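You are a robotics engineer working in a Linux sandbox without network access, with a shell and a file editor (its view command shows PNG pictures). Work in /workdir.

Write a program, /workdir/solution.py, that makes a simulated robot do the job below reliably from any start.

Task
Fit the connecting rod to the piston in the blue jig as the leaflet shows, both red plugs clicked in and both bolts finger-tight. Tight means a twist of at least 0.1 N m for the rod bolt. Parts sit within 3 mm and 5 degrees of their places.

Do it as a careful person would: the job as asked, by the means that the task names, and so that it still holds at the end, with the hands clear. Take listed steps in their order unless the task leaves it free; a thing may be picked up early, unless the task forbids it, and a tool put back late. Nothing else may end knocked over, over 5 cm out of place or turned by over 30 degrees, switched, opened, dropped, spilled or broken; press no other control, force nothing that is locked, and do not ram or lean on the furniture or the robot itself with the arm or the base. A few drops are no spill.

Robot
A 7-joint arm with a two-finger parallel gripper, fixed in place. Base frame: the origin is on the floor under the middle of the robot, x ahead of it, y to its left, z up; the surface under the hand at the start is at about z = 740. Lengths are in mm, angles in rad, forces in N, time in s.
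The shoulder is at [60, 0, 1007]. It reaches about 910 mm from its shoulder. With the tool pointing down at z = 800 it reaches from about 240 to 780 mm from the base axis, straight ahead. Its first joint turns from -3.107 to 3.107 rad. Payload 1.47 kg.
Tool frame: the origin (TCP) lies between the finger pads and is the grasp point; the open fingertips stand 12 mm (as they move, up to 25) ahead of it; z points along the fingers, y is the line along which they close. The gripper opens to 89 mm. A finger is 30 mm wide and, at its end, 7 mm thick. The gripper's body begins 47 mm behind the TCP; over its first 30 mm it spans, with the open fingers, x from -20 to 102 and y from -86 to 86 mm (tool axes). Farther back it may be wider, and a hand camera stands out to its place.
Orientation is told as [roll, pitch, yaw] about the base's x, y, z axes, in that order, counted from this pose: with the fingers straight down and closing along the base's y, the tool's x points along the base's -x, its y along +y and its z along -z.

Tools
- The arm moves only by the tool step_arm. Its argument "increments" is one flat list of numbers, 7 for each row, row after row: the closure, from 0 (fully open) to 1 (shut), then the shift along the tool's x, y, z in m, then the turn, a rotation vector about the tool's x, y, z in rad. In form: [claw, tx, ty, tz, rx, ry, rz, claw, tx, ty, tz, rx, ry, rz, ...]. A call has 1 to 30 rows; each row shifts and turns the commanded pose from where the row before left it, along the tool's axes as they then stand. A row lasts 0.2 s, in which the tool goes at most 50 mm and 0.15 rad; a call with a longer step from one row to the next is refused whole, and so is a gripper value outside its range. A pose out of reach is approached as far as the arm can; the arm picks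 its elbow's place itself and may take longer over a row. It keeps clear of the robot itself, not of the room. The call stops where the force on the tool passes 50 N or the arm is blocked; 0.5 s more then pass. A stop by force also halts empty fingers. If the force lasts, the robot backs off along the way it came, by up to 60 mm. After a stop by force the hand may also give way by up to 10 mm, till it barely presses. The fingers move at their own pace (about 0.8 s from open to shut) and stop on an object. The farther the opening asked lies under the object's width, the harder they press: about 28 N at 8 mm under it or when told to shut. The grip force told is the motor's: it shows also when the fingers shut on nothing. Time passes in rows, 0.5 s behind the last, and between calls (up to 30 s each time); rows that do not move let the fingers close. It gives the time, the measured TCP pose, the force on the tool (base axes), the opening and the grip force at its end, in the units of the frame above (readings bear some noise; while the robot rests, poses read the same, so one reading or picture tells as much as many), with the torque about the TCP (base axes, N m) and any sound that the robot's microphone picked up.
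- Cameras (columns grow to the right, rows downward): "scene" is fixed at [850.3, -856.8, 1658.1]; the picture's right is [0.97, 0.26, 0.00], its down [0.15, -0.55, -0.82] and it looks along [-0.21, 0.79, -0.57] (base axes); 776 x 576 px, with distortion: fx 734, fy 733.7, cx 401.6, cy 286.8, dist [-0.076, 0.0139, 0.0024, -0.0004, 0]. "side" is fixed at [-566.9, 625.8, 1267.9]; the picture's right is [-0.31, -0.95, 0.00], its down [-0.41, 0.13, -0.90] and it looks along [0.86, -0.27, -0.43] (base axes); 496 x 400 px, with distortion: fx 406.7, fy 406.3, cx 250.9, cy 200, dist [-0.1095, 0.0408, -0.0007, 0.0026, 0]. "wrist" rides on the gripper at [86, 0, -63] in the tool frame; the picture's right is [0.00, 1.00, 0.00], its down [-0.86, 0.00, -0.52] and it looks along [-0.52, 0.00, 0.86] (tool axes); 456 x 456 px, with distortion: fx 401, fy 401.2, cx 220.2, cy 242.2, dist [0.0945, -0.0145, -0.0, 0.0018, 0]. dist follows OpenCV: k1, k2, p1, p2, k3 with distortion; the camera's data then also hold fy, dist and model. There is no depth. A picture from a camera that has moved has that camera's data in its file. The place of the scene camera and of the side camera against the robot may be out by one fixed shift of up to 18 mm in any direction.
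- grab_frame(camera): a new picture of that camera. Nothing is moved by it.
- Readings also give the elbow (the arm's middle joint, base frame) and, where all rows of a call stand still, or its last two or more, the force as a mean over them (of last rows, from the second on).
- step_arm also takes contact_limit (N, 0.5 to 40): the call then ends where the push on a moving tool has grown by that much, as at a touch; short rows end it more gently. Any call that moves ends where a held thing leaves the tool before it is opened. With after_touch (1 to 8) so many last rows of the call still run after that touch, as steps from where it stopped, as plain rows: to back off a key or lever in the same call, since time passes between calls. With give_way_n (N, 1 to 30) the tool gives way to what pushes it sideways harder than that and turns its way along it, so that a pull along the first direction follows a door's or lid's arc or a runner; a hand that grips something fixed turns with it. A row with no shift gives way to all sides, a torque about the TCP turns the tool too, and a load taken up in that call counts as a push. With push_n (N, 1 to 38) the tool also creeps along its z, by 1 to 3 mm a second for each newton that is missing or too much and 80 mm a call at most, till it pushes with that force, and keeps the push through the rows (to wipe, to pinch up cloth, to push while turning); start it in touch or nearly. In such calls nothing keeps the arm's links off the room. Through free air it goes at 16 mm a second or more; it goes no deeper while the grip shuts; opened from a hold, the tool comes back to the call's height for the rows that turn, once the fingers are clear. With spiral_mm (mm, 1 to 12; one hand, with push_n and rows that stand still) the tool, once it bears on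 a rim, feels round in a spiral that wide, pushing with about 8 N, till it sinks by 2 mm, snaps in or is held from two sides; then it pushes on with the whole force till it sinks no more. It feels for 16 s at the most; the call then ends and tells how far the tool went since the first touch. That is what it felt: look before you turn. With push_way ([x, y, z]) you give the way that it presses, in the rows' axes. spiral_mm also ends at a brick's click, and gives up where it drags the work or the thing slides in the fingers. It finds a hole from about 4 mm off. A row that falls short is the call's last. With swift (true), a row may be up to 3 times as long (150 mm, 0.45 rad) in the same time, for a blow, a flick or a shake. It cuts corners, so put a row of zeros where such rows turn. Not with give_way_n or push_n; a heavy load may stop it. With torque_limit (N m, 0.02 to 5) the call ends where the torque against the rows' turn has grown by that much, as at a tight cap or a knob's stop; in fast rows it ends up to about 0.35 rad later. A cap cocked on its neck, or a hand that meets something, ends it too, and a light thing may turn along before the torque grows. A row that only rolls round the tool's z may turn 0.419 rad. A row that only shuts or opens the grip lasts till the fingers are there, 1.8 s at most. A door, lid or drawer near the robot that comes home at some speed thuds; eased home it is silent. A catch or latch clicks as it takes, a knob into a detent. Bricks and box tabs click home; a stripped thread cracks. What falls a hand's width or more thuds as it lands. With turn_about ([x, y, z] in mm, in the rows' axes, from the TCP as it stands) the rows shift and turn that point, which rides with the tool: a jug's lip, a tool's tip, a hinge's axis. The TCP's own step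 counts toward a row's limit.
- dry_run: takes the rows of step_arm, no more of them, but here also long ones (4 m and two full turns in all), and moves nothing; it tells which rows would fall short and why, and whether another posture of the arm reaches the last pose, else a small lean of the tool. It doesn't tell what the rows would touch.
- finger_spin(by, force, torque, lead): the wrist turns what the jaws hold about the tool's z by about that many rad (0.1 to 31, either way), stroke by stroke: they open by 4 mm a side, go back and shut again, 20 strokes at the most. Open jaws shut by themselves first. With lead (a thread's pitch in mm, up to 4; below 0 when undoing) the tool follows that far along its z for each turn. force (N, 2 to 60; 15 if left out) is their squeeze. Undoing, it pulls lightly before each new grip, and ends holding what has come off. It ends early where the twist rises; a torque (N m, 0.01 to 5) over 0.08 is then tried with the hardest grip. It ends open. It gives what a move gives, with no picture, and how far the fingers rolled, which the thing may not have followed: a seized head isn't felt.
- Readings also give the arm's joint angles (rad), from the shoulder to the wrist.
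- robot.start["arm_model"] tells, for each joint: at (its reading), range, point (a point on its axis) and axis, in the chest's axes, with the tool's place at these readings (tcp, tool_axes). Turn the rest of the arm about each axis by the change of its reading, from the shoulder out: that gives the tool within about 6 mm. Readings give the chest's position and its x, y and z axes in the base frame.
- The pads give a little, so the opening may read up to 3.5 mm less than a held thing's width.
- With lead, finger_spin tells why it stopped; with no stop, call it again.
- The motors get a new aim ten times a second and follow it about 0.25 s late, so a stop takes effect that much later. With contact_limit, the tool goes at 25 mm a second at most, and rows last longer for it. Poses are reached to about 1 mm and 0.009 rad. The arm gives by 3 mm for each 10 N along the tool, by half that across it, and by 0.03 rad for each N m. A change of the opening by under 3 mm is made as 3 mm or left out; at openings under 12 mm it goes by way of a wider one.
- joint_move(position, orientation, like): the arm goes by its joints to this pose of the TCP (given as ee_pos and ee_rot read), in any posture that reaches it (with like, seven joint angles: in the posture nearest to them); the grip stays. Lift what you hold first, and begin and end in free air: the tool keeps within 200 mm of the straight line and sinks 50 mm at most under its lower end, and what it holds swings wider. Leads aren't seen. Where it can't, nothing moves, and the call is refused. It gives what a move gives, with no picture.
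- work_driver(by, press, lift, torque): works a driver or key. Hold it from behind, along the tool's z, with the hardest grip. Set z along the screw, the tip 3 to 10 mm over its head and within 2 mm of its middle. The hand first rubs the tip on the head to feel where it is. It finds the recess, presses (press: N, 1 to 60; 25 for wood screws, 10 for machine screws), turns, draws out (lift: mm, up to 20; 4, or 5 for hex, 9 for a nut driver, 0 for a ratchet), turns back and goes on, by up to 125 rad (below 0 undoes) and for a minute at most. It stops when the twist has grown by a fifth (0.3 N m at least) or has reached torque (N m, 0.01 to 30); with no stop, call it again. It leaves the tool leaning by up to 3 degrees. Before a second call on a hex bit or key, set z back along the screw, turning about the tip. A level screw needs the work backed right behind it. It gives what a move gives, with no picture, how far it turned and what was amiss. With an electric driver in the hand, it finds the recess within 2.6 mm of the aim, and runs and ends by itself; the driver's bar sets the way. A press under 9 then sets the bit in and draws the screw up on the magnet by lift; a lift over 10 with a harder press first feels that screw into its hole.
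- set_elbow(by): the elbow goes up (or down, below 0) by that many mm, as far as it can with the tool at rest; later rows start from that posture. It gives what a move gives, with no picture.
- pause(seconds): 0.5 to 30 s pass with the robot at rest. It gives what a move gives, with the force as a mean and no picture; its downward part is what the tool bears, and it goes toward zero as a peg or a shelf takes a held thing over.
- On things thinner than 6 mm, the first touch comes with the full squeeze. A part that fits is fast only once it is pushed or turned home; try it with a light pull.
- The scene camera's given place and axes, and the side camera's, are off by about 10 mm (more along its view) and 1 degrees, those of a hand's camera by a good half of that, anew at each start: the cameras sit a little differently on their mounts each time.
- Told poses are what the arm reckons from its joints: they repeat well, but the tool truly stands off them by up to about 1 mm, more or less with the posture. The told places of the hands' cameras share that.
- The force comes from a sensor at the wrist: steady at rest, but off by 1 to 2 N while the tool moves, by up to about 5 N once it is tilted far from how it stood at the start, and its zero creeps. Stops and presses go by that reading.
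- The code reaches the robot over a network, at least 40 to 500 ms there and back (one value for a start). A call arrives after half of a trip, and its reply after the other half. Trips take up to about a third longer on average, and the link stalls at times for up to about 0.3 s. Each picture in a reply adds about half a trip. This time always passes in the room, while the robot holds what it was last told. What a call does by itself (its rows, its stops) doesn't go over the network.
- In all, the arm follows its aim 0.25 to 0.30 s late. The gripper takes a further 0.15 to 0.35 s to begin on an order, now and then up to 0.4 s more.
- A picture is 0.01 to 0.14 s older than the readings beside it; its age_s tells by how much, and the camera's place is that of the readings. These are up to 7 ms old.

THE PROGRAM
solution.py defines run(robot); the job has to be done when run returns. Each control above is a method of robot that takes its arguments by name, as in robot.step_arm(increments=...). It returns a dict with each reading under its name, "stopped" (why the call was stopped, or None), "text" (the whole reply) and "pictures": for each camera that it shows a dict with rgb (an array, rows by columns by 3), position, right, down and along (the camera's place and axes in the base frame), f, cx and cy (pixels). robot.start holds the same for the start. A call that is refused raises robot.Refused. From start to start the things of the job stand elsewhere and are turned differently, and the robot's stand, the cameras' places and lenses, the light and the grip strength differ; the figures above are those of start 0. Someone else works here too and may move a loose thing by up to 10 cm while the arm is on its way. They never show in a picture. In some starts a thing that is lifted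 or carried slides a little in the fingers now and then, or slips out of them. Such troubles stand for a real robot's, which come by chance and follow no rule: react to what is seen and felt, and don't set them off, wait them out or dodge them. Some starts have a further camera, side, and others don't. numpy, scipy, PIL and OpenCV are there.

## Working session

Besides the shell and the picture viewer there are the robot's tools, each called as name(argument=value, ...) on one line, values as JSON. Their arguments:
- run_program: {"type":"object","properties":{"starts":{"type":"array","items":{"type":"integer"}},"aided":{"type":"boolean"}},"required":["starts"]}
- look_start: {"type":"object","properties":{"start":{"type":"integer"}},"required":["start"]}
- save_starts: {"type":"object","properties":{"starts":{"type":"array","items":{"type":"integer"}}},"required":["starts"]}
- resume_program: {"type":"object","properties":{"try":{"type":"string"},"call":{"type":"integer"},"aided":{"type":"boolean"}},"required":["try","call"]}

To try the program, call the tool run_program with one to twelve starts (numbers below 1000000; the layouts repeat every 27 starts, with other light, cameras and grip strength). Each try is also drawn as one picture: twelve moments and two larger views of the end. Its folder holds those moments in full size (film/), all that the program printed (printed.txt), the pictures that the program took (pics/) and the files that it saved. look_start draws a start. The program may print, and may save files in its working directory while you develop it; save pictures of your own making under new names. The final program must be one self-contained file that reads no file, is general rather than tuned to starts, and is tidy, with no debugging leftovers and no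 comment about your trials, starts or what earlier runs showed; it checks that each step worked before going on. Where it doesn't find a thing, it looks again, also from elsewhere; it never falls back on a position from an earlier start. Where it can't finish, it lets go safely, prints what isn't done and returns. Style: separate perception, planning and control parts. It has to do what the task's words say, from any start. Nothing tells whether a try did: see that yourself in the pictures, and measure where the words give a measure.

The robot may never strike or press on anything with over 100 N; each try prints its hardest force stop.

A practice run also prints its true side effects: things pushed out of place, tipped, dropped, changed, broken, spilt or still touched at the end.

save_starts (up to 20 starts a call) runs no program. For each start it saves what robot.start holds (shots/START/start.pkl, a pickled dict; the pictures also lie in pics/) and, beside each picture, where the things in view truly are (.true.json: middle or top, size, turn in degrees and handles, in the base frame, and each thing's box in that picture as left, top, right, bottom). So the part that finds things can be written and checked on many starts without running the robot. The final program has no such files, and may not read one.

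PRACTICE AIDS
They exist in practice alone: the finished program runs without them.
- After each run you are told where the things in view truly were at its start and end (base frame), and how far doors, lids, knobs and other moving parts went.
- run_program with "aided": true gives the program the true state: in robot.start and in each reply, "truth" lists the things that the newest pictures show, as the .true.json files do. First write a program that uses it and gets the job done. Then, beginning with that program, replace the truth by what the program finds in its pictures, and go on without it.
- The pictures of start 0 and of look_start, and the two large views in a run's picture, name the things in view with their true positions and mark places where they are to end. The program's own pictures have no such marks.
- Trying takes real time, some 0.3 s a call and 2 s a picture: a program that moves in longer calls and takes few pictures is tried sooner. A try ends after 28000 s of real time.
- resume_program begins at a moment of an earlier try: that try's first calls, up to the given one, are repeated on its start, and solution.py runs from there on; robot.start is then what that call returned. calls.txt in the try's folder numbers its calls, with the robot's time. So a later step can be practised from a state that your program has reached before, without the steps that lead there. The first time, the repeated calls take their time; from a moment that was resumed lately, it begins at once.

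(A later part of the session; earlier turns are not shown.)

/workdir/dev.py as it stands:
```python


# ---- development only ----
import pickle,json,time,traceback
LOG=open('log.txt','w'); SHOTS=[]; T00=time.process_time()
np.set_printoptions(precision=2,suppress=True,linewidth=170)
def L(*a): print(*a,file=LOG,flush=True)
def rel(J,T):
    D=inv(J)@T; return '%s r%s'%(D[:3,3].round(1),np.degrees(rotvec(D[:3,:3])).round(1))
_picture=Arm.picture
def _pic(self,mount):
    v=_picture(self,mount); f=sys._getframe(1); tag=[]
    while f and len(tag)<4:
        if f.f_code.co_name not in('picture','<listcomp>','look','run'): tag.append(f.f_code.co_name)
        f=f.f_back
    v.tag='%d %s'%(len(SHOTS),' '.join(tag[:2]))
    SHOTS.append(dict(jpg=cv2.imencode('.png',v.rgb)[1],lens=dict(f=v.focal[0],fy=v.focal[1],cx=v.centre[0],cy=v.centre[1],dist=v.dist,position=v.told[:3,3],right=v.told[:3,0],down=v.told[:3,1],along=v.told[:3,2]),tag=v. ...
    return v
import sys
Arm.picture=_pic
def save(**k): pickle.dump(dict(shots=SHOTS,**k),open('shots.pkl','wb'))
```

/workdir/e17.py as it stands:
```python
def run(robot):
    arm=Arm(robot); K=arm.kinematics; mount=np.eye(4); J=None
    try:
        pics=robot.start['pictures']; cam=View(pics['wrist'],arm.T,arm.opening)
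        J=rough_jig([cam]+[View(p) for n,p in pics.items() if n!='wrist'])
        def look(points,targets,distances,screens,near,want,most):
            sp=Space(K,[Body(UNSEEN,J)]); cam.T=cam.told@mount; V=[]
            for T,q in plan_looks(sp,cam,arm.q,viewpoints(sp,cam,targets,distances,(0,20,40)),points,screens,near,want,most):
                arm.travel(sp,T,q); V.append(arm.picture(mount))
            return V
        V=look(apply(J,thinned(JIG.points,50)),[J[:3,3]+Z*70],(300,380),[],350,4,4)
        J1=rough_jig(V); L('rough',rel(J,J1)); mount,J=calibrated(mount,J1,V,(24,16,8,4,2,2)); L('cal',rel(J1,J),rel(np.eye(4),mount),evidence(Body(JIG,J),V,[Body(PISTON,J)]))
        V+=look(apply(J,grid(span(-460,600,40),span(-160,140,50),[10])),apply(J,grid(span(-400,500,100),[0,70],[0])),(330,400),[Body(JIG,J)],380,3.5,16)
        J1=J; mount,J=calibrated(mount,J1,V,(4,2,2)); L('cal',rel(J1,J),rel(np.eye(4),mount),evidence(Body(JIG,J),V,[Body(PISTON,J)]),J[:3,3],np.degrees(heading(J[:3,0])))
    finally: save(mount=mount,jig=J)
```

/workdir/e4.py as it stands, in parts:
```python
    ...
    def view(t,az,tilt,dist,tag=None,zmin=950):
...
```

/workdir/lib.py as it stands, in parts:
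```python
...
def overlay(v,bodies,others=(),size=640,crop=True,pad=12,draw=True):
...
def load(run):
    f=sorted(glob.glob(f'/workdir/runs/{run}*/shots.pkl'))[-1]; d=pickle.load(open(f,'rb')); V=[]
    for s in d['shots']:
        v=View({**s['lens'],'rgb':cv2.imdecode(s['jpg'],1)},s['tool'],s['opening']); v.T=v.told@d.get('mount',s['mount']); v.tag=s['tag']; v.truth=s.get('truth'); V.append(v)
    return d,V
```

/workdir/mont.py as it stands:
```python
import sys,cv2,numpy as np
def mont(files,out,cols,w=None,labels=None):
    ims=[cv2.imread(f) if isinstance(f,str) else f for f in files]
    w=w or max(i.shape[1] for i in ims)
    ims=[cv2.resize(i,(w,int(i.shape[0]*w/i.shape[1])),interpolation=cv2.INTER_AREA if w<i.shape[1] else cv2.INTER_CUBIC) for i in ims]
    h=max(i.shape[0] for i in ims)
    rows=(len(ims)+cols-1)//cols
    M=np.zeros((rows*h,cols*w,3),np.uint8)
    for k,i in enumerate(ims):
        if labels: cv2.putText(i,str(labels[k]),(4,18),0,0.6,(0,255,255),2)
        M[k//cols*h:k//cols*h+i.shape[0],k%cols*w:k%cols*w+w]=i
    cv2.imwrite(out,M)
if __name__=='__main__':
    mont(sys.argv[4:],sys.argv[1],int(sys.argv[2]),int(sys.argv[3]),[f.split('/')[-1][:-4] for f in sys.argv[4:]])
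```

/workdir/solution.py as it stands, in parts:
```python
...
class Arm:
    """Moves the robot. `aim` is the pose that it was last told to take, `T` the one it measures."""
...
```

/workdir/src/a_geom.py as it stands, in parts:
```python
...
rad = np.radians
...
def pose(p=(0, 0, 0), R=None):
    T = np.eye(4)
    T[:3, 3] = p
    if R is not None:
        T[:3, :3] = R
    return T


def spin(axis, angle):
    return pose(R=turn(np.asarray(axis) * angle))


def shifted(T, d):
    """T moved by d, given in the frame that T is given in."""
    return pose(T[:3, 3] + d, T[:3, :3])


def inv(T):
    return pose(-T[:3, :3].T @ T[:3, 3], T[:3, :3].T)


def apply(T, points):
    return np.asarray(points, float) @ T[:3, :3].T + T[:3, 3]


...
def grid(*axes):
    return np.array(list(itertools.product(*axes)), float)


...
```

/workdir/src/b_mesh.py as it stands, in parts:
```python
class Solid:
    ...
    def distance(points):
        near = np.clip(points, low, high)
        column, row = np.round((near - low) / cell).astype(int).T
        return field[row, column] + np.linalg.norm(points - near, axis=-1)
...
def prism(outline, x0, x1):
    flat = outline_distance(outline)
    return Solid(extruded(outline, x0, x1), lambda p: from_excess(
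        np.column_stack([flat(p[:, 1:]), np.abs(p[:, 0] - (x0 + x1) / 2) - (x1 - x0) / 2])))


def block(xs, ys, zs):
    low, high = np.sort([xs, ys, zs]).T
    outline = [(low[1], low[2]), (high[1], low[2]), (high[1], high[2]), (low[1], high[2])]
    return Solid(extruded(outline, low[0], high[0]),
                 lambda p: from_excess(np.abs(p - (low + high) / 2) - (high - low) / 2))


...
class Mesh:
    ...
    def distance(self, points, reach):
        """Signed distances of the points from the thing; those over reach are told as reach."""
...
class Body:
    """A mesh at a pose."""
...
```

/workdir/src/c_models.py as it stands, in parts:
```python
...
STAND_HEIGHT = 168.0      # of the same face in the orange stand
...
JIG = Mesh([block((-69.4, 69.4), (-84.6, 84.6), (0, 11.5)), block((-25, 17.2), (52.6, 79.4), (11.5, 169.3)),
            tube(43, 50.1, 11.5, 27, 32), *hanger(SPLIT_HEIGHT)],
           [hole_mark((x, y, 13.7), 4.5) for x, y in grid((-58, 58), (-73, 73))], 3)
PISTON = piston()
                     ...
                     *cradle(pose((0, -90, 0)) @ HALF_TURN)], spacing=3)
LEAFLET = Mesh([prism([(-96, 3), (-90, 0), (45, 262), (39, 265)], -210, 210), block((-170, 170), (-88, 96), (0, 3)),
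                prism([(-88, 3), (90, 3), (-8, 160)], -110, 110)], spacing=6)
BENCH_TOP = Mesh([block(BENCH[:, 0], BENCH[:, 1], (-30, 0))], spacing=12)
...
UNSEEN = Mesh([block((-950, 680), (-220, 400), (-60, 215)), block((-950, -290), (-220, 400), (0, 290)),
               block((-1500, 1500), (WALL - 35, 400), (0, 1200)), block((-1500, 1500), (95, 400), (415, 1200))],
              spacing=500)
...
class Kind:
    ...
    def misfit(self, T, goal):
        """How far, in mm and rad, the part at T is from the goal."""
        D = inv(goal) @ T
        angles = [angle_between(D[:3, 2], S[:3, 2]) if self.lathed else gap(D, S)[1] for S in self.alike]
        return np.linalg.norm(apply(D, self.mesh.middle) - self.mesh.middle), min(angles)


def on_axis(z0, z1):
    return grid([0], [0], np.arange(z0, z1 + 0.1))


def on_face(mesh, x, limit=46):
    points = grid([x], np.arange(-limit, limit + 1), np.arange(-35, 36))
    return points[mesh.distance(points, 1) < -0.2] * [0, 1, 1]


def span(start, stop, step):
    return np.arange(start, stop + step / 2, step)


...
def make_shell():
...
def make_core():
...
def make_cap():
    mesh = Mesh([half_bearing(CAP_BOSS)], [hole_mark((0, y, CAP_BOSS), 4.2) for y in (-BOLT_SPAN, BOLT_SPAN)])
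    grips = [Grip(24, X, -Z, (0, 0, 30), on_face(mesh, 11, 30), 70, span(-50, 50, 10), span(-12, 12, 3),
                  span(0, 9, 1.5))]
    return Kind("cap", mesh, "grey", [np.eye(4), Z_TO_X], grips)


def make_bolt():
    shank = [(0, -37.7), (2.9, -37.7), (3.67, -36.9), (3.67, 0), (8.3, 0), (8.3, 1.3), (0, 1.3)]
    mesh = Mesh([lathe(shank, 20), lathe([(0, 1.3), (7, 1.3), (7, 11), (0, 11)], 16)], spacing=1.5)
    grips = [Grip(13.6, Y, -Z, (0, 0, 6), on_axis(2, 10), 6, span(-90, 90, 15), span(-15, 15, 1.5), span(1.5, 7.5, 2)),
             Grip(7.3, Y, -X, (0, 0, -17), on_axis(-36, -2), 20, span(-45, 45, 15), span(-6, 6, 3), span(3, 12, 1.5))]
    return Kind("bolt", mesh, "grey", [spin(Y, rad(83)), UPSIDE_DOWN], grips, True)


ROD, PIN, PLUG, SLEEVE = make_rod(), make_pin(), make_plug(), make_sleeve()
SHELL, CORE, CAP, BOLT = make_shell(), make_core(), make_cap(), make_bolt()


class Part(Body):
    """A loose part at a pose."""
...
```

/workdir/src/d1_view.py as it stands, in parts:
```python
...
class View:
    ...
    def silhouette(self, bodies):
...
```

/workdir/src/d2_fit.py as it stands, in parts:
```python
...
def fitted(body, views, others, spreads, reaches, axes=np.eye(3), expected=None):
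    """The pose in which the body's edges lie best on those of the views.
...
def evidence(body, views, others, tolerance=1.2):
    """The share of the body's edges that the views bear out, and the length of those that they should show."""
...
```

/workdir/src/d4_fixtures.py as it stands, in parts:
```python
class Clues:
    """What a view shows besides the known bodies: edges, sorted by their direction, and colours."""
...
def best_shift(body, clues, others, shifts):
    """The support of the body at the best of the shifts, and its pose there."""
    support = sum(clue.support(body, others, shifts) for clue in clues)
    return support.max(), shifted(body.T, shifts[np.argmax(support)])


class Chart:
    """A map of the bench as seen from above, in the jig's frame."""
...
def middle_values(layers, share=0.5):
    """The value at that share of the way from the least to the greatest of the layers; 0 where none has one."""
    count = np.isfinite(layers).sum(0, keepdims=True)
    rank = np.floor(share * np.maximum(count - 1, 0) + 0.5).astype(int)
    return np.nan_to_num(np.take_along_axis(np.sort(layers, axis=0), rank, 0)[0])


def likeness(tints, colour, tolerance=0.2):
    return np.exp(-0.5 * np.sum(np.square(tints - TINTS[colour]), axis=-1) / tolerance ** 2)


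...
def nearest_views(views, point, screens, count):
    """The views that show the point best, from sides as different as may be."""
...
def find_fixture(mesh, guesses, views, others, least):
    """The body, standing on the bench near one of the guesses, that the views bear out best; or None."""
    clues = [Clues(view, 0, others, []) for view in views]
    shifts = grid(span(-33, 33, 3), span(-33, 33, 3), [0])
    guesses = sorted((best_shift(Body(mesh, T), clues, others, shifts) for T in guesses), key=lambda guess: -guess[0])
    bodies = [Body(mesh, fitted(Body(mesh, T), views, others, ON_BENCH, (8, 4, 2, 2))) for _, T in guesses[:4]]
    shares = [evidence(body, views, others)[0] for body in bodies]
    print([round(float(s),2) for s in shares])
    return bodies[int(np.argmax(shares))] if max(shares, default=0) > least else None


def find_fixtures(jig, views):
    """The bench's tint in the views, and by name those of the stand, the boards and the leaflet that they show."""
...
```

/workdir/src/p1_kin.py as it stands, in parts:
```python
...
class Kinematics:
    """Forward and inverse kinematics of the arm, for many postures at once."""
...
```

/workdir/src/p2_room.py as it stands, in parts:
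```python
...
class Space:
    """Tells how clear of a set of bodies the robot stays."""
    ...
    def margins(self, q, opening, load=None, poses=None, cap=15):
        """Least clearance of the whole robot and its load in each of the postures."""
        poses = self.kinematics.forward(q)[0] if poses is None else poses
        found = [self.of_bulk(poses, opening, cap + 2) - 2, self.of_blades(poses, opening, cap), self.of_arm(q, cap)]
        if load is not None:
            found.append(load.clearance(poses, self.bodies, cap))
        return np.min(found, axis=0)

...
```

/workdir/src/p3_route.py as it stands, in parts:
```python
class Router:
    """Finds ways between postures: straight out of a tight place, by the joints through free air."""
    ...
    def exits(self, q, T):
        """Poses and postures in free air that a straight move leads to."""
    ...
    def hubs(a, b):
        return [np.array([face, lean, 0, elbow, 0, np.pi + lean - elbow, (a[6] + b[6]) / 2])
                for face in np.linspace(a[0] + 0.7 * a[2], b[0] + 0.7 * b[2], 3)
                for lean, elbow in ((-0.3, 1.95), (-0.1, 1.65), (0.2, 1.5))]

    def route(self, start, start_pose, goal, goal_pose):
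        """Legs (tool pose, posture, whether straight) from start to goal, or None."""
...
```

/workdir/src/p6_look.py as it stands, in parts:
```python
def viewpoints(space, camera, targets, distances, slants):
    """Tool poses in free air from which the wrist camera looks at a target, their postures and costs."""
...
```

View /workdir/v/a.png

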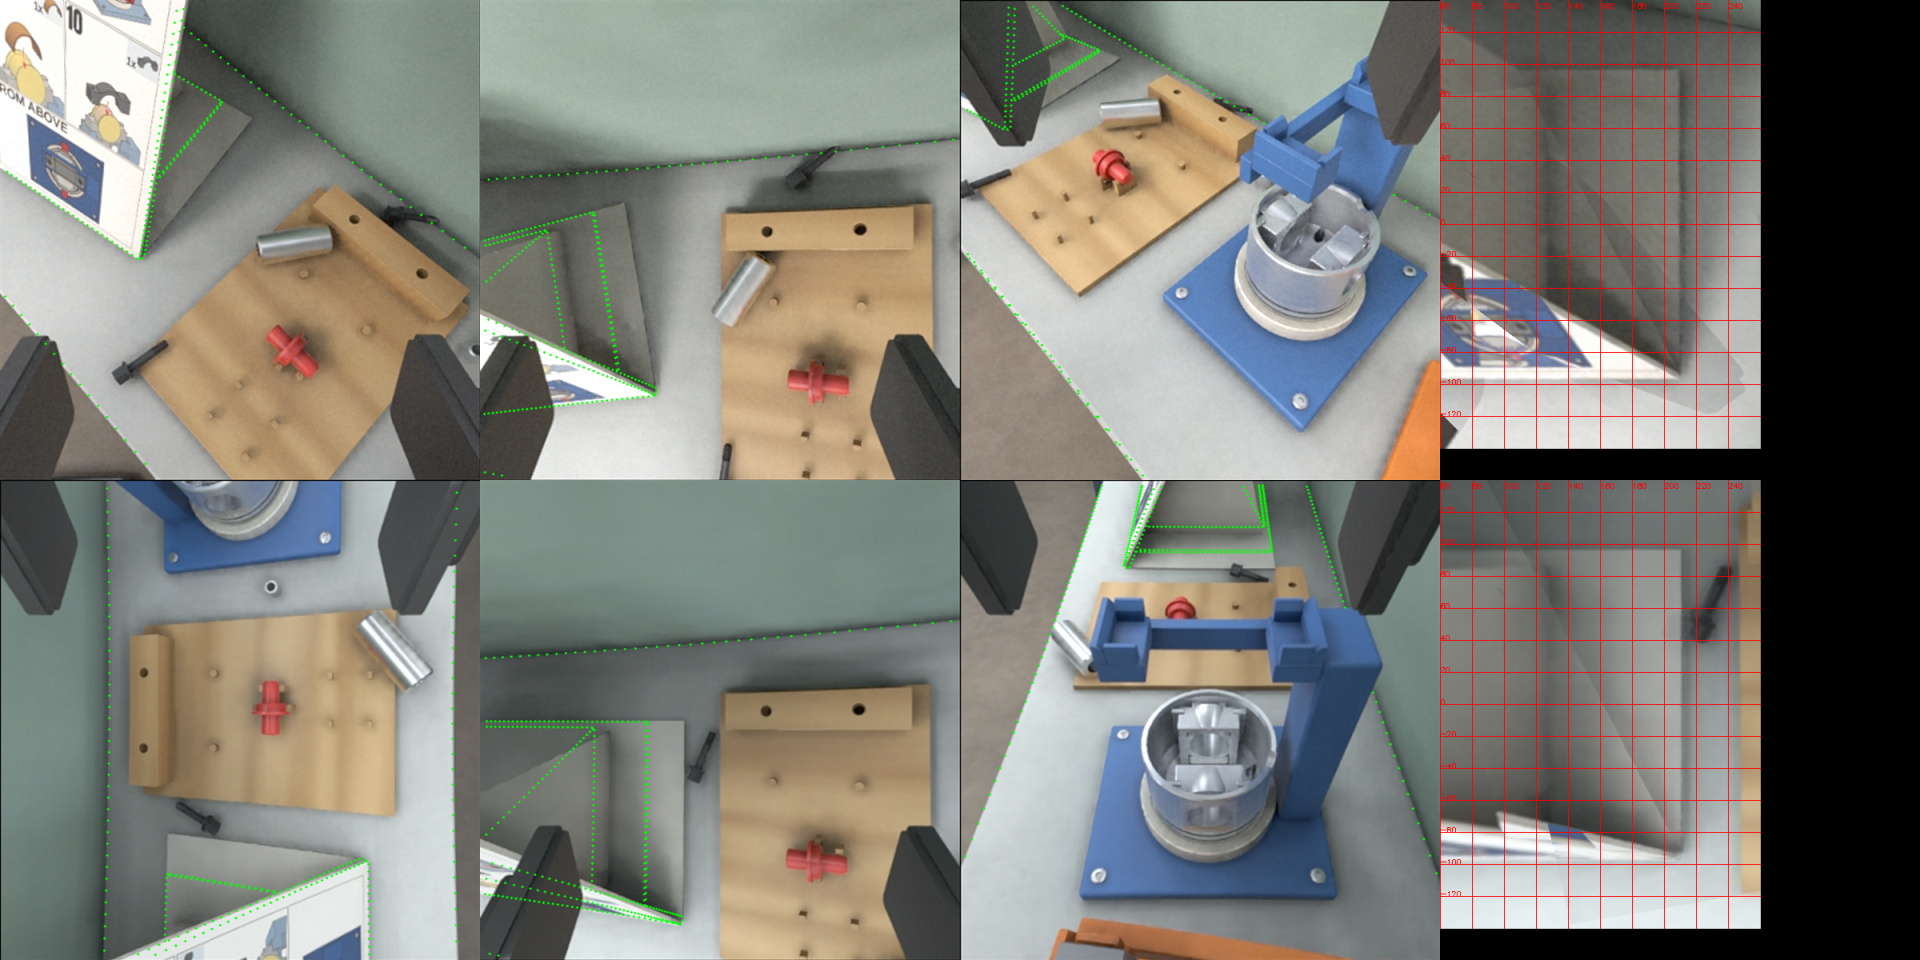

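```bash
cd /workdir; python - <<'P'
s=open('src/c_models.py').read()
s=s.replace("block((-170, 170), (-88, 96), (0, 3))","block((-210, 210), (-90, 97), (0, 3))").replace("prism([(-88, 3), (90, 3), (-8, 160)], -110, 110)","prism([(-88, 3), (86, 3), (-8, 160)], -126, 126)")
s=s.replace('''        return np.linalg.norm(apply(D, self.mesh.middle) - self.mesh.middle), min(angles)
''','''        return np.linalg.norm(apply(D, self.mesh.middle) - self.mesh.middle), min(angles)

    @functools.cached_property
    def lies(self):
        """The different ways to lie on a level top, with the middle over the origin."""
        found = []
        for rest, yaw in itertools.product(self.rests, span(0, 359, 15 if self.mesh.radius < 32 else 10)):
            T = spin(Z, rad(yaw)) @ rest
            if all(self.misfit(T, other)[1] > 0.05 for other in found):
                found.append(shifted(T, -apply(T, self.mesh.middle) * [1, 1, 0]))
        return found
''')
s=s.replace('''SHELL, CORE, CAP, BOLT = make_shell(), make_core(), make_cap(), make_bolt()
''','''SHELL, CORE, CAP, BOLT = make_shell(), make_core(), make_cap(), make_bolt()
STOCK = {ROD: 1, PIN: 1, PLUG: 2, SLEEVE: 2, SHELL: 2, CORE: 1, CAP: 1, BOLT: 2}
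''')
open('src/c_models.py','w').write(s)
s=open('src/d4_fixtures.py').read()
s=s.replace("    print([round(float(s),2) for s in shares])\n","")
open('src/d4_fixtures.py','w').write(s)
P
cat > src/d5_parts.py <<'E'
def stir_of(chart, clues):
    """Where on the chart the views agree that something unknown lies, from 0 to 1."""
    disc, stirs = cv2.getStructuringElement(cv2.MORPH_ELLIPSE, (15, 15)), []
    for clue in clues:
        colourful = np.maximum(likeness(clue.tints, "red", 0.3), likeness(clue.tints, "yellow", 0.3))
        stir = np.maximum(clue.edges.max(0), colourful)
        stirs.append(cv2.GaussianBlur(cv2.morphologyEx(stir, cv2.MORPH_CLOSE, disc), (0, 0), 2))
    views, masks = [clue.view for clue in clues], [clue.open for clue in clues]
    found = []
    for height in (6, 15, 26):
        layers = chart.layers(views, stirs, masks, height)
        found.append(middle_values(layers, 0.25) * (np.isfinite(layers).sum(0) > 1))
    return cv2.GaussianBlur(np.max(found, axis=0), (0, 0), 1)


def colour_of(part, clues, others):
    """The middle tint of the pixels that the part would cover."""
    tints = [clue.tints[clue.view.silhouette([part]) & clue.open] for clue in clues]
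    tints = np.concatenate(tints)
    return np.median(tints, axis=0) if len(tints) else np.zeros(2)


LOOSE = np.array([6, 6, 4, 0.15, 0.15, 0.15])


def recognise(spot, clues, others, kinds, floors):
    """Parts, each with its score, that may lie near the spot, on one of the floors; the likeliest first."""
    views, guesses = [clue.view for clue in clues], []
    for kind in kinds:
        reach = min(kind.mesh.radius, 36)
        shifts = grid(span(-reach, reach, 2), span(-reach, reach, 2), floors)
        shifts = shifts[np.hypot(*shifts[:, :2].T) <= reach]
        found = [best_shift(Part(kind, shifted(T, spot)), clues[:4], others, shifts) for T in kind.lies]
        guesses += [(support, kind, T) for support, T in sorted(found, key=lambda guess: -guess[0])[:3]]
    found = []
    for support, kind, T in sorted(guesses, key=lambda guess: -guess[0])[:9]:
        part = Part(kind, fitted(Part(kind, T), views, others, LOOSE, (6, 4, 2, 2)))
        share, length = evidence(part, views, others)
        part.info = (support, share, length, colour_of(part, clues, others))
        found.append(((share - 0.25) * length, part))
    return sorted(found, key=lambda guess: -guess[0])
E
cat > t16.py <<'E'
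exec(open('/workdir/lib.py').read())
r=sys.argv[1]; d,V=load(r); J=d['jig']; w,F=find_fixtures(J,V)
solid=[Body(PISTON,J),F['leaflet'],Part(ROD,F['stand'].T@pose([0,0,STAND_HEIGHT]))]; flat=[Body(JIG,J),Body(BENCH_TOP,J),*[b for n,b in F.items() if n!='leaflet']]
C={v:Clues(v,w,solid,flat) for v in V}; ch=Chart(J); S=stir_of(ch,list(C.values())); ims=[]
for k in range(18):
    i=np.unravel_index(np.argmax(S),S.shape); spot=ch.points[i]; others=solid+flat; t=time.time()
    near=nearest_views(V,spot+10*Z,others,6)
    res=recognise(spot,[C[v] for v in near],others,[PIN,PLUG,SLEEVE,SHELL,CORE,CAP,BOLT],(0,4,8))
    print(k,apply(inv(J),spot).round()[:2],'%.2f'%S[i],len(near),'%.1fs'%(time.time()-t),' | '.join('%s %.0f s%.0f %.2f %s'%(p.kind.name,s,p.info[0],p.info[1],p.info[3]) for s,p in res[:1]+[x for x in res if x[1].kind is not res[0][1].kind][:1]))
    p=res[0][1]; ims.append(overlay(near[0],[p],others,200))
    S[np.linalg.norm(ch.points-spot,axis=2)<20]=0
    if res[0][0]>10:
        for h in (0,10,20,30): S[p.mesh.distance(apply(inv(p.T),ch.points+h*Z),20)<14]=0
mont(ims,'v/a.png',9,200,list(range(len(ims))))
E
rm -f v/a.png; python t16.py 029_start9
```

```text
0 [-207.  -31.] 0.98 6 11.9s plug 90 s4 0.43 [ 0.96 -0.07] | sleeve 9 s4 0.31 [ 0.95 -0.02]
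1 [ 279. -103.] 0.97 6 5.5s plug 109 s9 0.45 [ 1.   -0.07] | sleeve -7 s1 0.20 [ 1.   -0.13]
2 [219. -13.] 0.93 6 4.7s core 119 s26 0.49 [ 0.22 -1.17] | shell -12 s8 0.20 [ 0.23 -0.92]
3 [-138. -112.] 0.86 6 4.7s pin 114 s77 0.47 [0.02 0.01] | shell 31 s36 0.33 [0.02 0.01]
4 [ 114. -103.] 0.79 6 6.5s sleeve 73 s77 0.58 [-0.01  0.02] | bolt -23 s-9 0.17 [0.   0.01]
5 [462. -55.] 0.79 5 4.3s cap 150 s16 0.50 [-0.    0.04] | sleeve 27 s37 0.42 [-0.    0.04]
6 [-96. -25.] 0.78 6 8.1s sleeve 60 s62 0.56 [-0.01  0.03] | bolt -23 s-2 0.18 [-0.    0.02]
7 [381.  14.] 0.71 6 5.8s shell 113 s80 0.59 [ 0.29 -0.42] | sleeve 4 s2 0.30 [ 0.17 -0.15]
8 [-309.   29.] 0.69 6 4.6s bolt 47 s16 0.45 [0.01 0.02] | sleeve 9 s7 0.31 [0.01 0.01]
9 [426.  65.] 0.67 5 4.2s shell 122 s35 0.57 [ 0.33 -0.44] | sleeve -7 s-7 0.20 [ 0.29 -0.38]
10 [153. 125.] 0.60 6 4.7s bolt 45 s5 0.43 [-0.02  0.02] | sleeve 6 s12 0.29 [-0.01  0.02]
11 [189.  -7.] 0.51 5 6.7s core 126 s-5 0.52 [ 0.22 -1.15] | sleeve -11 s-4 0.17 [ 0.23 -0.47]
12 [-123. -136.] 0.46 6 5.0s pin 116 s107 0.50 [0.02 0.01] | shell 31 s31 0.35 [0.02 0.01]
13 [-318.  -94.] 0.44 6 6.3s sleeve 4 s-5 0.29 [ 0. -0.] | bolt -6 s-11 0.20 [ 0. -0.]
14 [621. 158.] 0.43 3 4.1s shell -0 s-24 0.25 [-0.12 -0.07] | sleeve -2 s-10 0.23 [-0.12 -0.06]
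15 [-114. -106.] 0.42 6 6.9s shell 3 s17 0.26 [0.02 0.  ] | bolt -17 s5 0.18 [0.02 0.  ]
16 [-117.   80.] 0.40 6 6.9s sleeve 11 s-9 0.44 [ 0.24 -0.33] | pin 7 s-24 0.31 [ 0.24 -0.32]
17 [357.  47.] 0.40 6 7.0s shell 97 s77 0.60 [ 0.3  -0.42] | sleeve -10 s-8 0.17 [ 0. -0.]
```

```bash
cd /workdir; python - <<'P'
s=open('dev.py').read()
s=s.replace("def save(**k): pickle.dump(dict(shots=SHOTS,**k)","""TRUTH={}
def spy(robot):
    START.update({k:v for k,v in robot.start.items() if k!='pictures'})
    g=robot.grab_frame
    def note(r):
        for t in r.get('truth') or ():
            TRUTH.setdefault((t['name'],*np.round(np.array(t['centre'])/4)),t)
        return r
    note(robot.start); robot.grab_frame=lambda **k: note(g(**k))
START={}
def save(**k): pickle.dump(dict(shots=SHOTS,truth=list(TRUTH.values()),start=START,**k)""")
open('dev.py','w').write(s)
s=open('e17.py').read().replace("    arm=Arm(robot);","    spy(robot); arm=Arm(robot);")
open('e17.py','w').write(s)
P
cat src/*.py dev.py e17.py > solution.py
```

```text
(no output)
```

run_program(starts=[28,29,30,31,32,33,34,35,37,38,39,40], aided=true)

```text
start 28: the program ran to its end; ended at 95 s after 70 calls; force stops 0; side effects: none; picture: runs/030_start28/film.png
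truly, at the start (base frame, mm): connecting rod middle [687.0, -236.0, 831.0], turned -75.0 degrees; rod bearing cap middle [507.0, -143.0, 757.0], turned -137.0 degrees; bare piston middle [636.0, -90.0, 790.0], turned -90.0 degrees; gudgeon pin middle [584.0, 182.0, 761.0], turned -88.0 degrees; bearing shell middle [753.0, -464.0, 753.0], turned 173.0 degrees; bearing shell middle [678.0, -453.0, 753.0], turned -98.0 degrees; yellow transit core middle [604.0, -482.0, 768.0], turned 36.0 degrees; dowel sleeve middle [515.0, -11.0, 748.0], turned -128.0 degrees; dowel sleeve middle [516.0, 146.0, 756.0], turned -11.0 degrees; red pin plug middle [600.0, 108.0, 767.0], turned 79.0 degrees; red pin plug middle [520.0, -362.0, 767.0], turned 84.0 degrees; rod bolt middle [700.0, 167.0, 755.0], turned 76.0 degrees; rod bolt middle [671.0, 121.0, 755.0], turned 138.0 degrees; wide parts board middle [620.0, 110.0, 759.0], turned -94.0 degrees; rod leaflet middle [623.0, 454.0, 873.0], turned -95.0 degrees
truly, at the end (base frame, mm): connecting rod middle [687.0, -236.0, 831.0], turned -75.0 degrees; rod bearing cap middle [507.0, -143.0, 757.0], turned -137.0 degrees; bare piston middle [636.0, -90.0, 790.0], turned -90.0 degrees; gudgeon pin middle [584.0, 182.0, 761.0], turned -88.0 degrees; bearing shell middle [753.0, -464.0, 753.0], turned 173.0 degrees; bearing shell middle [678.0, -453.0, 753.0], turned -98.0 degrees; yellow transit core middle [604.0, -482.0, 768.0], turned 36.0 degrees; dowel sleeve middle [515.0, -11.0, 748.0], turned -128.0 degrees; dowel sleeve middle [516.0, 146.0, 756.0], turned -11.0 degrees; red pin plug middle [600.0, 108.0, 767.0], turned 79.0 degrees; red pin plug middle [520.0, -362.0, 767.0], turned 84.0 degrees; rod bolt middle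 [700.0, 167.0, 755.0], turned 76.0 degrees; rod bolt middle [671.0, 121.0, 755.0], turned 138.0 degrees; wide parts board middle [620.0, 110.0, 759.0], turned -94.0 degrees; rod leaflet middle [623.0, 454.0, 873.0], turned -95.0 degrees

start 29: the program ran to its end; ended at 112 s after 73 calls; force stops 0; side effects: none; picture: runs/030_start29/film.png
truly, at the start (base frame, mm): 
truly, at the end (base frame, mm):

start 30: the program ran to its end; ended at 131 s after 80 calls; force stops 0; side effects: none; picture: runs/030_start30/film.png
truly, at the start (base frame, mm): connecting rod middle [352.0, -282.0, 831.0], turned -128.0 degrees; rod bearing cap middle [147.0, -461.0, 757.0], turned -114.0 degrees; bare piston middle [492.0, -195.0, 790.0], turned -135.0 degrees; gudgeon pin middle [671.0, 26.0, 761.0], turned 30.0 degrees; bearing shell middle [264.0, -209.0, 753.0], turned -66.0 degrees; bearing shell middle [259.0, -514.0, 753.0], turned -140.0 degrees; yellow transit core middle [389.0, -488.0, 768.0], turned -58.0 degrees; dowel sleeve middle [660.0, -81.0, 756.0], turned -179.0 degrees; dowel sleeve middle [784.0, -29.0, 748.0], turned 9.0 degrees; red pin plug middle [614.0, -31.0, 767.0], turned 38.0 degrees; red pin plug middle [201.0, -314.0, 767.0], turned 37.0 degrees; rod bolt middle [506.0, -28.0, 752.0], turned 158.0 degrees; rod bolt middle [595.0, -176.0, 752.0], turned 45.0 degrees; wide parts board middle [630.0, -43.0, 759.0], turned -135.0 degrees; orange rod stand middle [360.0, -289.0, 816.0], turned -128.0 degrees
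truly, at the end (base frame, mm): connecting rod middle [352.0, -282.0, 831.0], turned -128.0 degrees; rod bearing cap middle [147.0, -461.0, 757.0], turned -114.0 degrees; bare piston middle [492.0, -195.0, 790.0], turned -135.0 degrees; gudgeon pin middle [671.0, 26.0, 761.0], turned 30.0 degrees; bearing shell middle [264.0, -209.0, 753.0], turned -66.0 degrees; bearing shell middle [259.0, -514.0, 753.0], turned -140.0 degrees; yellow transit core middle [389.0, -488.0, 768.0], turned -58.0 degrees; dowel sleeve middle [660.0, -81.0, 756.0], turned -179.0 degrees; red pin plug middle [614.0, -31.0, 767.0], turned 38.0 degrees; red pin plug middle [201.0, -314.0, 767.0], turned 37.0 degrees; rod bolt middle [506.0, -28.0, 752.0], turned 158.0 degrees; rod bolt middle [595.0, -176.0, 752.0], turned 45.0 degrees; orange rod stand middle [360.0, -289.0, 816.0], turned -128.0 degrees; narrow parts board middle [261.0, -382.0, 753.0], turned -136.0 degrees; wide parts board middle [630.0, -43.0, 759.0], turned -135.0 degrees

start 31: the program ran to its end; ended at 91 s after 69 calls; force stops 0; side effects: none; picture: runs/030_start31/film.png
truly, at the start (base frame, mm): connecting rod middle [461.0, -188.0, 831.0], turned -99.0 degrees; rod bearing cap middle [390.0, -494.0, 757.0], turned -19.0 degrees; bare piston middle [486.0, -40.0, 790.0], turned -90.0 degrees; gudgeon pin middle [463.0, 96.0, 761.0], turned 112.0 degrees; bearing shell middle [348.0, -166.0, 753.0], turned -69.0 degrees; bearing shell middle [453.0, -405.0, 753.0], turned -68.0 degrees; yellow transit core middle [552.0, -481.0, 768.0], turned 63.0 degrees; dowel sleeve middle [549.0, 57.0, 748.0], turned -148.0 degrees; dowel sleeve middle [528.0, 104.0, 756.0], turned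 123.0 degrees; red pin plug middle [447.0, 174.0, 767.0], turned 79.0 degrees; red pin plug middle [411.0, -304.0, 767.0], turned 81.0 degrees; rod bolt middle [609.0, 244.0, 747.0], turned 50.0 degrees; rod bolt middle [358.0, 25.0, 747.0], turned -61.0 degrees; rod leaflet middle [453.0, 504.0, 873.0], turned -84.0 degrees; wide parts board middle [467.0, 175.0, 759.0], turned -94.0 degrees
truly, at the end (base frame, mm): connecting rod middle [461.0, -188.0, 831.0], turned -99.0 degrees; rod bearing cap middle [390.0, -494.0, 757.0], turned -19.0 degrees; bare piston middle [486.0, -40.0, 790.0], turned -90.0 degrees; gudgeon pin middle [463.0, 96.0, 761.0], turned 112.0 degrees; bearing shell middle [348.0, -166.0, 753.0], turned -69.0 degrees; bearing shell middle [453.0, -405.0, 753.0], turned -68.0 degrees; yellow transit core middle [552.0, -481.0, 768.0], turned 63.0 degrees; dowel sleeve middle [549.0, 57.0, 748.0], turned -148.0 degrees; dowel sleeve middle [528.0, 104.0, 756.0], turned 123.0 degrees; red pin plug middle [447.0, 174.0, 767.0], turned 79.0 degrees; red pin plug middle [411.0, -304.0, 767.0], turned 81.0 degrees; rod bolt middle [358.0, 25.0, 747.0], turned -61.0 degrees; narrow parts board middle [501.0, -310.0, 753.0], turned -92.0 degrees; orange rod stand middle [471.0, -189.0, 816.0], turned -99.0 degrees

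start 32: the program ran to its end; ended at 116 s after 74 calls; force stops 0; side effects: none; picture: runs/030_start32/film.png
truly, at the start (base frame, mm): connecting rod middle [644.0, 5.0, 831.0], turned -87.0 degrees; rod bearing cap middle [536.0, -220.0, 757.0], turned 106.0 degrees; bare piston middle [636.0, 160.0, 790.0], turned -90.0 degrees; gudgeon pin middle [485.0, 173.0, 753.0], turned 89.0 degrees; bearing shell middle [625.0, -140.0, 761.0], turned 102.0 degrees; bearing shell middle [746.0, -214.0, 753.0], turned -61.0 degrees; yellow transit core middle [671.0, -323.0, 768.0], turned -1.0 degrees; dowel sleeve middle [612.0, 263.0, 748.0], turned 4.0 degrees; dowel sleeve middle [746.0, 190.0, 748.0], turned 147.0 degrees; red pin plug middle [593.0, 372.0, 767.0], turned 82.0 degrees; red pin plug middle [519.0, -111.0, 767.0], turned 85.0 degrees; rod bolt middle [782.0, 318.0, 747.0], turned -130.0 degrees; rod bolt middle [642.0, 80.0, 747.0], turned -128.0 degrees; narrow parts board middle [609.0, -111.0, 753.0], turned -88.0 degrees; orange rod stand middle [654.0, 6.0, 816.0], turned -87.0 degrees
truly, at the end (base frame, mm): connecting rod middle [644.0, 5.0, 831.0], turned -87.0 degrees; rod bearing cap middle [536.0, -220.0, 757.0], turned 106.0 degrees; bare piston middle [636.0, 160.0, 790.0], turned -90.0 degrees; gudgeon pin middle [485.0, 173.0, 753.0], turned 89.0 degrees; bearing shell middle [625.0, -140.0, 761.0], turned 102.0 degrees; bearing shell middle [746.0, -214.0, 753.0], turned -61.0 degrees; yellow transit core middle [671.0, -323.0, 768.0], turned -1.0 degrees; dowel sleeve middle [612.0, 263.0, 748.0], turned 4.0 degrees; dowel sleeve middle [746.0, 190.0, 748.0], turned 147.0 degrees; red pin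 plug middle [593.0, 372.0, 767.0], turned 82.0 degrees; red pin plug middle [519.0, -111.0, 767.0], turned 85.0 degrees; rod bolt middle [782.0, 318.0, 747.0], turned -130.0 degrees; rod bolt middle [642.0, 80.0, 747.0], turned -128.0 degrees; narrow parts board middle [609.0, -111.0, 753.0], turned -88.0 degrees

start 33: the program ran to its end; ended at 96 s after 73 calls; force stops 0; side effects: none; picture: runs/030_start33/film.png
truly, at the start (base frame, mm): connecting rod middle [599.0, -253.0, 831.0], turned -92.0 degrees; rod bearing cap middle [513.0, -527.0, 757.0], turned -172.0 degrees; bare piston middle [636.0, -90.0, 790.0], turned -90.0 degrees; gudgeon pin middle [565.0, 30.0, 761.0], turned -147.0 degrees; bearing shell middle [608.0, -568.0, 753.0], turned -95.0 degrees; bearing shell middle [647.0, -501.0, 753.0], turned -96.0 degrees; yellow transit core middle [497.0, -225.0, 768.0], turned 3.0 degrees; dowel sleeve middle [528.0, -109.0, 746.0], turned 80.0 degrees; dowel sleeve middle [499.0, 115.0, 756.0], turned 81.0 degrees; red pin plug middle [586.0, 107.0, 767.0], turned 80.0 degrees; red pin plug middle [539.0, -363.0, 767.0], turned 81.0 degrees; rod bolt middle [748.0, 237.0, 747.0], turned 100.0 degrees; rod bolt middle [531.0, 96.0, 755.0], turned 36.0 degrees; wide parts board middle [606.0, 109.0, 759.0], turned -93.0 degrees
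truly, at the end (base frame, mm): connecting rod middle [599.0, -253.0, 831.0], turned -92.0 degrees; rod bearing cap middle [513.0, -527.0, 757.0], turned -172.0 degrees; bare piston middle [636.0, -90.0, 790.0], turned -90.0 degrees; gudgeon pin middle [565.0, 30.0, 761.0], turned -147.0 degrees; bearing shell middle [608.0, -568.0, 753.0], turned -95.0 degrees; bearing shell middle [647.0, -501.0, 753.0], turned -96.0 degrees; yellow transit core middle [497.0, -225.0, 768.0], turned 3.0 degrees; dowel sleeve middle [528.0, -109.0, 746.0], turned 80.0 degrees; dowel sleeve middle [499.0, 115.0, 756.0], turned 81.0 degrees; red pin plug middle [586.0, 107.0, 767.0], turned 80.0 degrees; red pin plug middle [539.0, -363.0, 767.0], turned 81.0 degrees; rod bolt middle [748.0, 237.0, 747.0], turned 100.0 degrees; rod bolt middle [531.0, 96.0, 755.0], turned 36.0 degrees; wide parts board middle [606.0, 109.0, 759.0], turned -93.0 degrees; rod leaflet middle [608.0, 471.0, 873.0], turned -98.0 degrees; orange rod stand middle [609.0, -253.0, 816.0], turned -92.0 degrees

start 34: the program crashed; ended at 94 s after 65 calls; force stops 0; side effects: none; picture: runs/030_start34/film.png
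truly, at the start (base frame, mm): 
truly, at the end (base frame, mm): 
Traceback (most recent call last):
  File "solution.py", line 1679, in run
    V+=look(apply(J,grid(span(-460,600,40),span(-160,140,50),[10])),apply(J,grid(span(-400,500,100),[0,70],[0])),(330,400),[Body(JIG,J)],380,3.5,16)
       ~~~~^^^^^^^^^^^^^^^^^^^^^^^^^^^^^^^^^^^^^^^^^^^^^^^^^^^^^^^^^^^^^^^^^^^^^^^^^^^^^^^^^^^^^^^^^^^^^^^^^^^^^^^^^^^^^^^^^^^^^^^^^^^^^^^^^^^^^^^^^
  File "solution.py", line 1675, in look
    arm.travel(sp,T,q); V.append(arm.picture(mount))
    ~~~~~~~~~~^^^^^^^^
  File "solution.py", line 1622, in travel
    raise Setback("there is no free way for the arm")
<run_path>.Setback: there is no free way for the arm

start 35: the program ran to its end; ended at 105 s after 74 calls; force stops 0; side effects: none; picture: runs/030_start35/film.png
truly, at the start (base frame, mm): connecting rod middle [656.0, -143.0, 831.0], turned -75.0 degrees; rod bearing cap middle [747.0, -390.0, 757.0], turned 6.0 degrees; bare piston middle [636.0, 10.0, 790.0], turned -90.0 degrees; gudgeon pin middle [523.0, -27.0, 754.0], turned 93.0 degrees; bearing shell middle [537.0, -138.0, 753.0], turned 59.0 degrees; bearing shell middle [686.0, -391.0, 753.0], turned -105.0 degrees; yellow transit core middle [592.0, -420.0, 768.0], turned 26.0 degrees; dowel sleeve middle [568.0, 224.0, 756.0], turned -66.0 degrees; dowel sleeve middle [761.0, -44.0, 748.0], turned 99.0 degrees; red pin plug middle [624.0, 220.0, 767.0], turned 83.0 degrees; red pin plug middle [529.0, -276.0, 767.0], turned 83.0 degrees; rod bolt middle [503.0, 273.0, 747.0], turned 130.0 degrees; rod bolt middle [501.0, 216.0, 747.0], turned 175.0 degrees; orange rod stand middle [666.0, -140.0, 816.0], turned -75.0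 degrees; narrow parts board middle [619.0, -279.0, 753.0], turned -90.0 degrees
truly, at the end (base frame, mm): connecting rod middle [656.0, -143.0, 831.0], turned -75.0 degrees; rod bearing cap middle [747.0, -390.0, 757.0], turned 6.0 degrees; bare piston middle [636.0, 10.0, 790.0], turned -90.0 degrees; gudgeon pin middle [523.0, -27.0, 754.0], turned 93.0 degrees; bearing shell middle [537.0, -138.0, 753.0], turned 59.0 degrees; bearing shell middle [686.0, -391.0, 753.0], turned -105.0 degrees; yellow transit core middle [592.0, -420.0, 768.0], turned 26.0 degrees; dowel sleeve middle [568.0, 224.0, 756.0], turned -66.0 degrees; red pin plug middle [624.0, 220.0, 767.0], turned 83.0 degrees; red pin plug middle [529.0, -276.0, 767.0], turned 83.0 degrees; rod bolt middle [503.0, 273.0, 747.0], turned 130.0 degrees; rod bolt middle [501.0, 216.0, 747.0], turned 175.0 degrees; narrow parts board middle [619.0, -279.0, 753.0], turned -90.0 degrees

start 37: the program crashed; ended at 76 s after 60 calls; force stops 0; side effects: none; picture: runs/030_start37/film.png
truly, at the start (base frame, mm): 
truly, at the end (base frame, mm): 
Traceback (most recent call last):
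  File "solution.py", line 1679, in run
    V+=look(apply(J,grid(span(-460,600,40),span(-160,140,50),[10])),apply(J,grid(span(-400,500,100),[0,70],[0])),(330,400),[Body(JIG,J)],380,3.5,16)
       ~~~~^^^^^^^^^^^^^^^^^^^^^^^^^^^^^^^^^^^^^^^^^^^^^^^^^^^^^^^^^^^^^^^^^^^^^^^^^^^^^^^^^^^^^^^^^^^^^^^^^^^^^^^^^^^^^^^^^^^^^^^^^^^^^^^^^^^^^^^^^
  File "solution.py", line 1675, in look
    arm.travel(sp,T,q); V.append(arm.picture(mount))
    ~~~~~~~~~~^^^^^^^^
  File "solution.py", line 1622, in travel
    raise Setback("there is no free way for the arm")
<run_path>.Setback: there is no free way for the arm

start 38: the program ran to its end; ended at 99 s after 74 calls; force stops 0; side effects: none; picture: runs/030_start38/film.png
truly, at the start (base frame, mm): connecting rod middle [552.0, 68.0, 831.0], turned -44.0 degrees; rod bearing cap middle [811.0, -97.0, 757.0], turned 64.0 degrees; bare piston middle [478.0, 209.0, 790.0], turned -45.0 degrees; gudgeon pin middle [490.0, 384.0, 753.0], turned 164.0 degrees; bearing shell middle [879.0, -69.0, 753.0], turned 132.0 degrees; bearing shell middle [769.0, -13.0, 753.0], turned -31.0 degrees; yellow transit core middle [834.0, 29.0, 768.0], turned -58.0 degrees; dowel sleeve middle [232.0, 279.0, 756.0], turned 126.0 degrees; dowel sleeve middle [661.0, 188.0, 748.0], turned 55.0 degrees; red pin plug middle [316.0, 309.0, 767.0], turned 130.0 degrees; red pin plug middle [588.0, -62.0, 767.0], turned 131.0 degrees; rod bolt middle [432.0, 127.0, 754.0], turned -151.0 degrees; rod bolt middle [348.0, 275.0, 755.0], turned -11.0 degrees; orange rod stand middle [559.0, 75.0, 816.0], turned -44.0 degrees
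truly, at the end (base frame, mm): connecting rod middle [552.0, 68.0, 831.0], turned -44.0 degrees; rod bearing cap middle [811.0, -97.0, 757.0], turned 64.0 degrees; bare piston middle [478.0, 209.0, 790.0], turned -45.0 degrees; gudgeon pin middle [490.0, 384.0, 753.0], turned 164.0 degrees; bearing shell middle [879.0, -69.0, 753.0], turned 132.0 degrees; bearing shell middle [769.0, -13.0, 753.0], turned -31.0 degrees; yellow transit core middle [834.0, 29.0, 768.0], turned -58.0 degrees; dowel sleeve middle [232.0, 279.0, 756.0], turned 126.0 degrees; dowel sleeve middle [661.0, 188.0, 748.0], turned 55.0 degrees; red pin plug middle [316.0, 309.0, 767.0], turned 130.0 degrees; red pin plug middle [588.0, -62.0, 767.0], turned 131.0 degrees; rod bolt middle [432.0, 127.0, 754.0], turned -151.0 degrees; rod bolt middle [348.0, 275.0, 755.0], turned -11.0 degrees; narrow parts board middle [650.0, 4.0, 753.0], turned -42.0 degrees

start 39: the program ran to its end; ended at 94 s after 70 calls; force stops 0; side effects: none; picture: runs/030_start39/film.png
truly, at the start (base frame, mm): 
truly, at the end (base frame, mm):

start 40: the program ran to its end; ended at 103 s after 67 calls; force stops 0; side effects: none; picture: runs/030_start40/film.png
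truly, at the start (base frame, mm): connecting rod middle [535.0, 335.0, 831.0], turned -40.0 degrees; rod bearing cap middle [709.0, 68.0, 757.0], turned -72.0 degrees; bare piston middle [407.0, 421.0, 790.0], turned -45.0 degrees; gudgeon pin middle [457.0, 543.0, 753.0], turned -136.0 degrees; bearing shell middle [464.0, 205.0, 753.0], turned 30.0 degrees; bearing shell middle [648.0, 112.0, 753.0], turned -52.0 degrees; yellow transit core middle [393.0, 257.0, 768.0], turned 137.0 degrees; dowel sleeve middle [213.0, 449.0, 756.0], turned 156.0 degrees; red pin plug middle [264.0, 546.0, 767.0], turned 119.0 degrees; red pin plug middle [523.0, 137.0, 767.0], turned 126.0 degrees; rod bolt middle [109.0, 492.0, 746.0], turned -140.0 degrees; rod bolt middle [190.0, 590.0, 752.0], turned 24.0 degrees; orange rod stand middle [542.0, 342.0, 816.0], turned -40.0 degrees; wide parts board middle [278.0, 560.0, 759.0], turned -54.0 degrees
truly, at the end (base frame, mm): connecting rod middle [535.0, 335.0, 831.0], turned -40.0 degrees; rod bearing cap middle [709.0, 68.0, 757.0], turned -72.0 degrees; bare piston middle [407.0, 421.0, 790.0], turned -45.0 degrees; gudgeon pin middle [457.0, 543.0, 753.0], turned -136.0 degrees; bearing shell middle [464.0, 205.0, 753.0], turned 30.0 degrees; bearing shell middle [648.0, 112.0, 753.0], turned -52.0 degrees; yellow transit core middle [393.0, 257.0, 768.0], turned 137.0 degrees; dowel sleeve middle [213.0, 449.0, 756.0], turned 156.0 degrees; red pin plug middle [264.0, 546.0, 767.0], turned 119.0 degrees; red pin plug middle [523.0, 137.0, 767.0], turned 126.0 degrees; rod bolt middle [109.0, 492.0, 746.0], turned -140.0 degrees; rod bolt middle [190.0, 590.0, 752.0], turned 24.0 degrees; wide parts board middle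 [278.0, 560.0, 759.0], turned -54.0 degrees; rod leaflet middle [-7.0, 805.0, 873.0], turned -34.0 degrees
```

```bash
cd /workdir; cat > t17.py <<'E'
exec(open('/workdir/lib.py').read())
rng=np.random.default_rng(0)
for r in sys.argv[1:]:
    d,V=load(r); J=d['jig']; K=Kinematics(d['start']); sp=Space(K,[Body(UNSEEN,J)])
    P,Q,C=viewpoints(sp,V[0],apply(J,grid(span(-400,500,100),[0,70],[0])),(330,400),(0,20,40)); bad=[]; t=time.time()
    for k in range(150):
        i,j=rng.integers(len(P),size=2); R=Router(sp,89.,None)
        if R.route(Q[i],P[i],Q[j],P[j]) is None: bad.append((i,j))
    print(r,len(P),len(bad),time.time()-t)
    from collections import Counter
    for i,n in Counter(x for b in bad for x in b).most_common(4): print('  ',n,Q[i],apply(inv(J),P[i][:3,3]).round(),C[i].round(1),sp.margins(Q[i][None],89.),len(R.exits(Q[i],P[i])),sp.margins(np.array(R.hubs(Q[i],Q[i])[:3]),89.))
E
python t17.py 030_start34 030_start37 030_start31
```

```text
030_start34 279 19 56.91490054130554
   2 [-0.72 -0.48  0.    2.79 -2.06 -1.1   0.98] [ 300. -102.  257.] 1.4 [13.82] 7 [15. 15. 15.]
   2 [-0.65 -0.33  0.    2.38 -2.39 -0.94  2.19] [398. -46. 274.] 0.9 [15.] 6 [15.   15.   -8.75]
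   1 [-0.41 -0.54  0.    2.55  0.36  0.65 -0.65] [499.  24. 291.] 0.0 [15.] 8 [-26.24 -71.44 -30.07]
   1 [ 0.89  0.4   0.    1.32  0.16  1.55 -2.26] [-98. -57. 289.] 0.2 [15.] 8 [15. 15. 15.]
030_start37 265 42 94.51455640792847
   3 [-0.92 -0.29  0.    2.34 -2.4  -0.96  0.94] [141. -30. 275.] 0.8 [15.] 7 [-109.33 -101.12 -103.64]
   2 [-1.65 -0.17  0.    2.51 -2.13 -1.16  0.88] [298. -25. 262.] 0.7 [15.] 6 [15. 15. 15.]
   2 [-0.11 -0.33  0.    2.64  2.05 -1.07 -1.  ] [305. -27. 262.] 0.8 [15.] 7 [-16.55 -22.27 -31.72]
   2 [-2.    0.14  0.    1.93  0.79  1.55 -2.22] [598. -25. 262.] 0.2 [15.] 7 [15. 15. 15.]
030_start31 247 2 11.98883605003357
   1 [-0.84 -0.16  0.    2.19  0.72  0.93 -2.11] [256. -29. 286.] 0.0 [15.] 8 [15. 15. 15.]
   1 [ 1.25 -0.44  0.    2.67  2.02 -0.96 -1.17] [-197. -140.  272.] 0.9 [15.] 6 [15. 15. 15.]
   1 [ 0.68 -0.59  0.    2.7   2.03 -0.58 -1.62] [-97. -70. 272.] 0.9 [15.] 7 [15.   15.   -2.31]
   1 [-0.83  0.58  0.    1.08 -0.13  1.35  0.76] [467.  -3. 299.] 0.0 [15.] 8 [15. 15. 15.]
```

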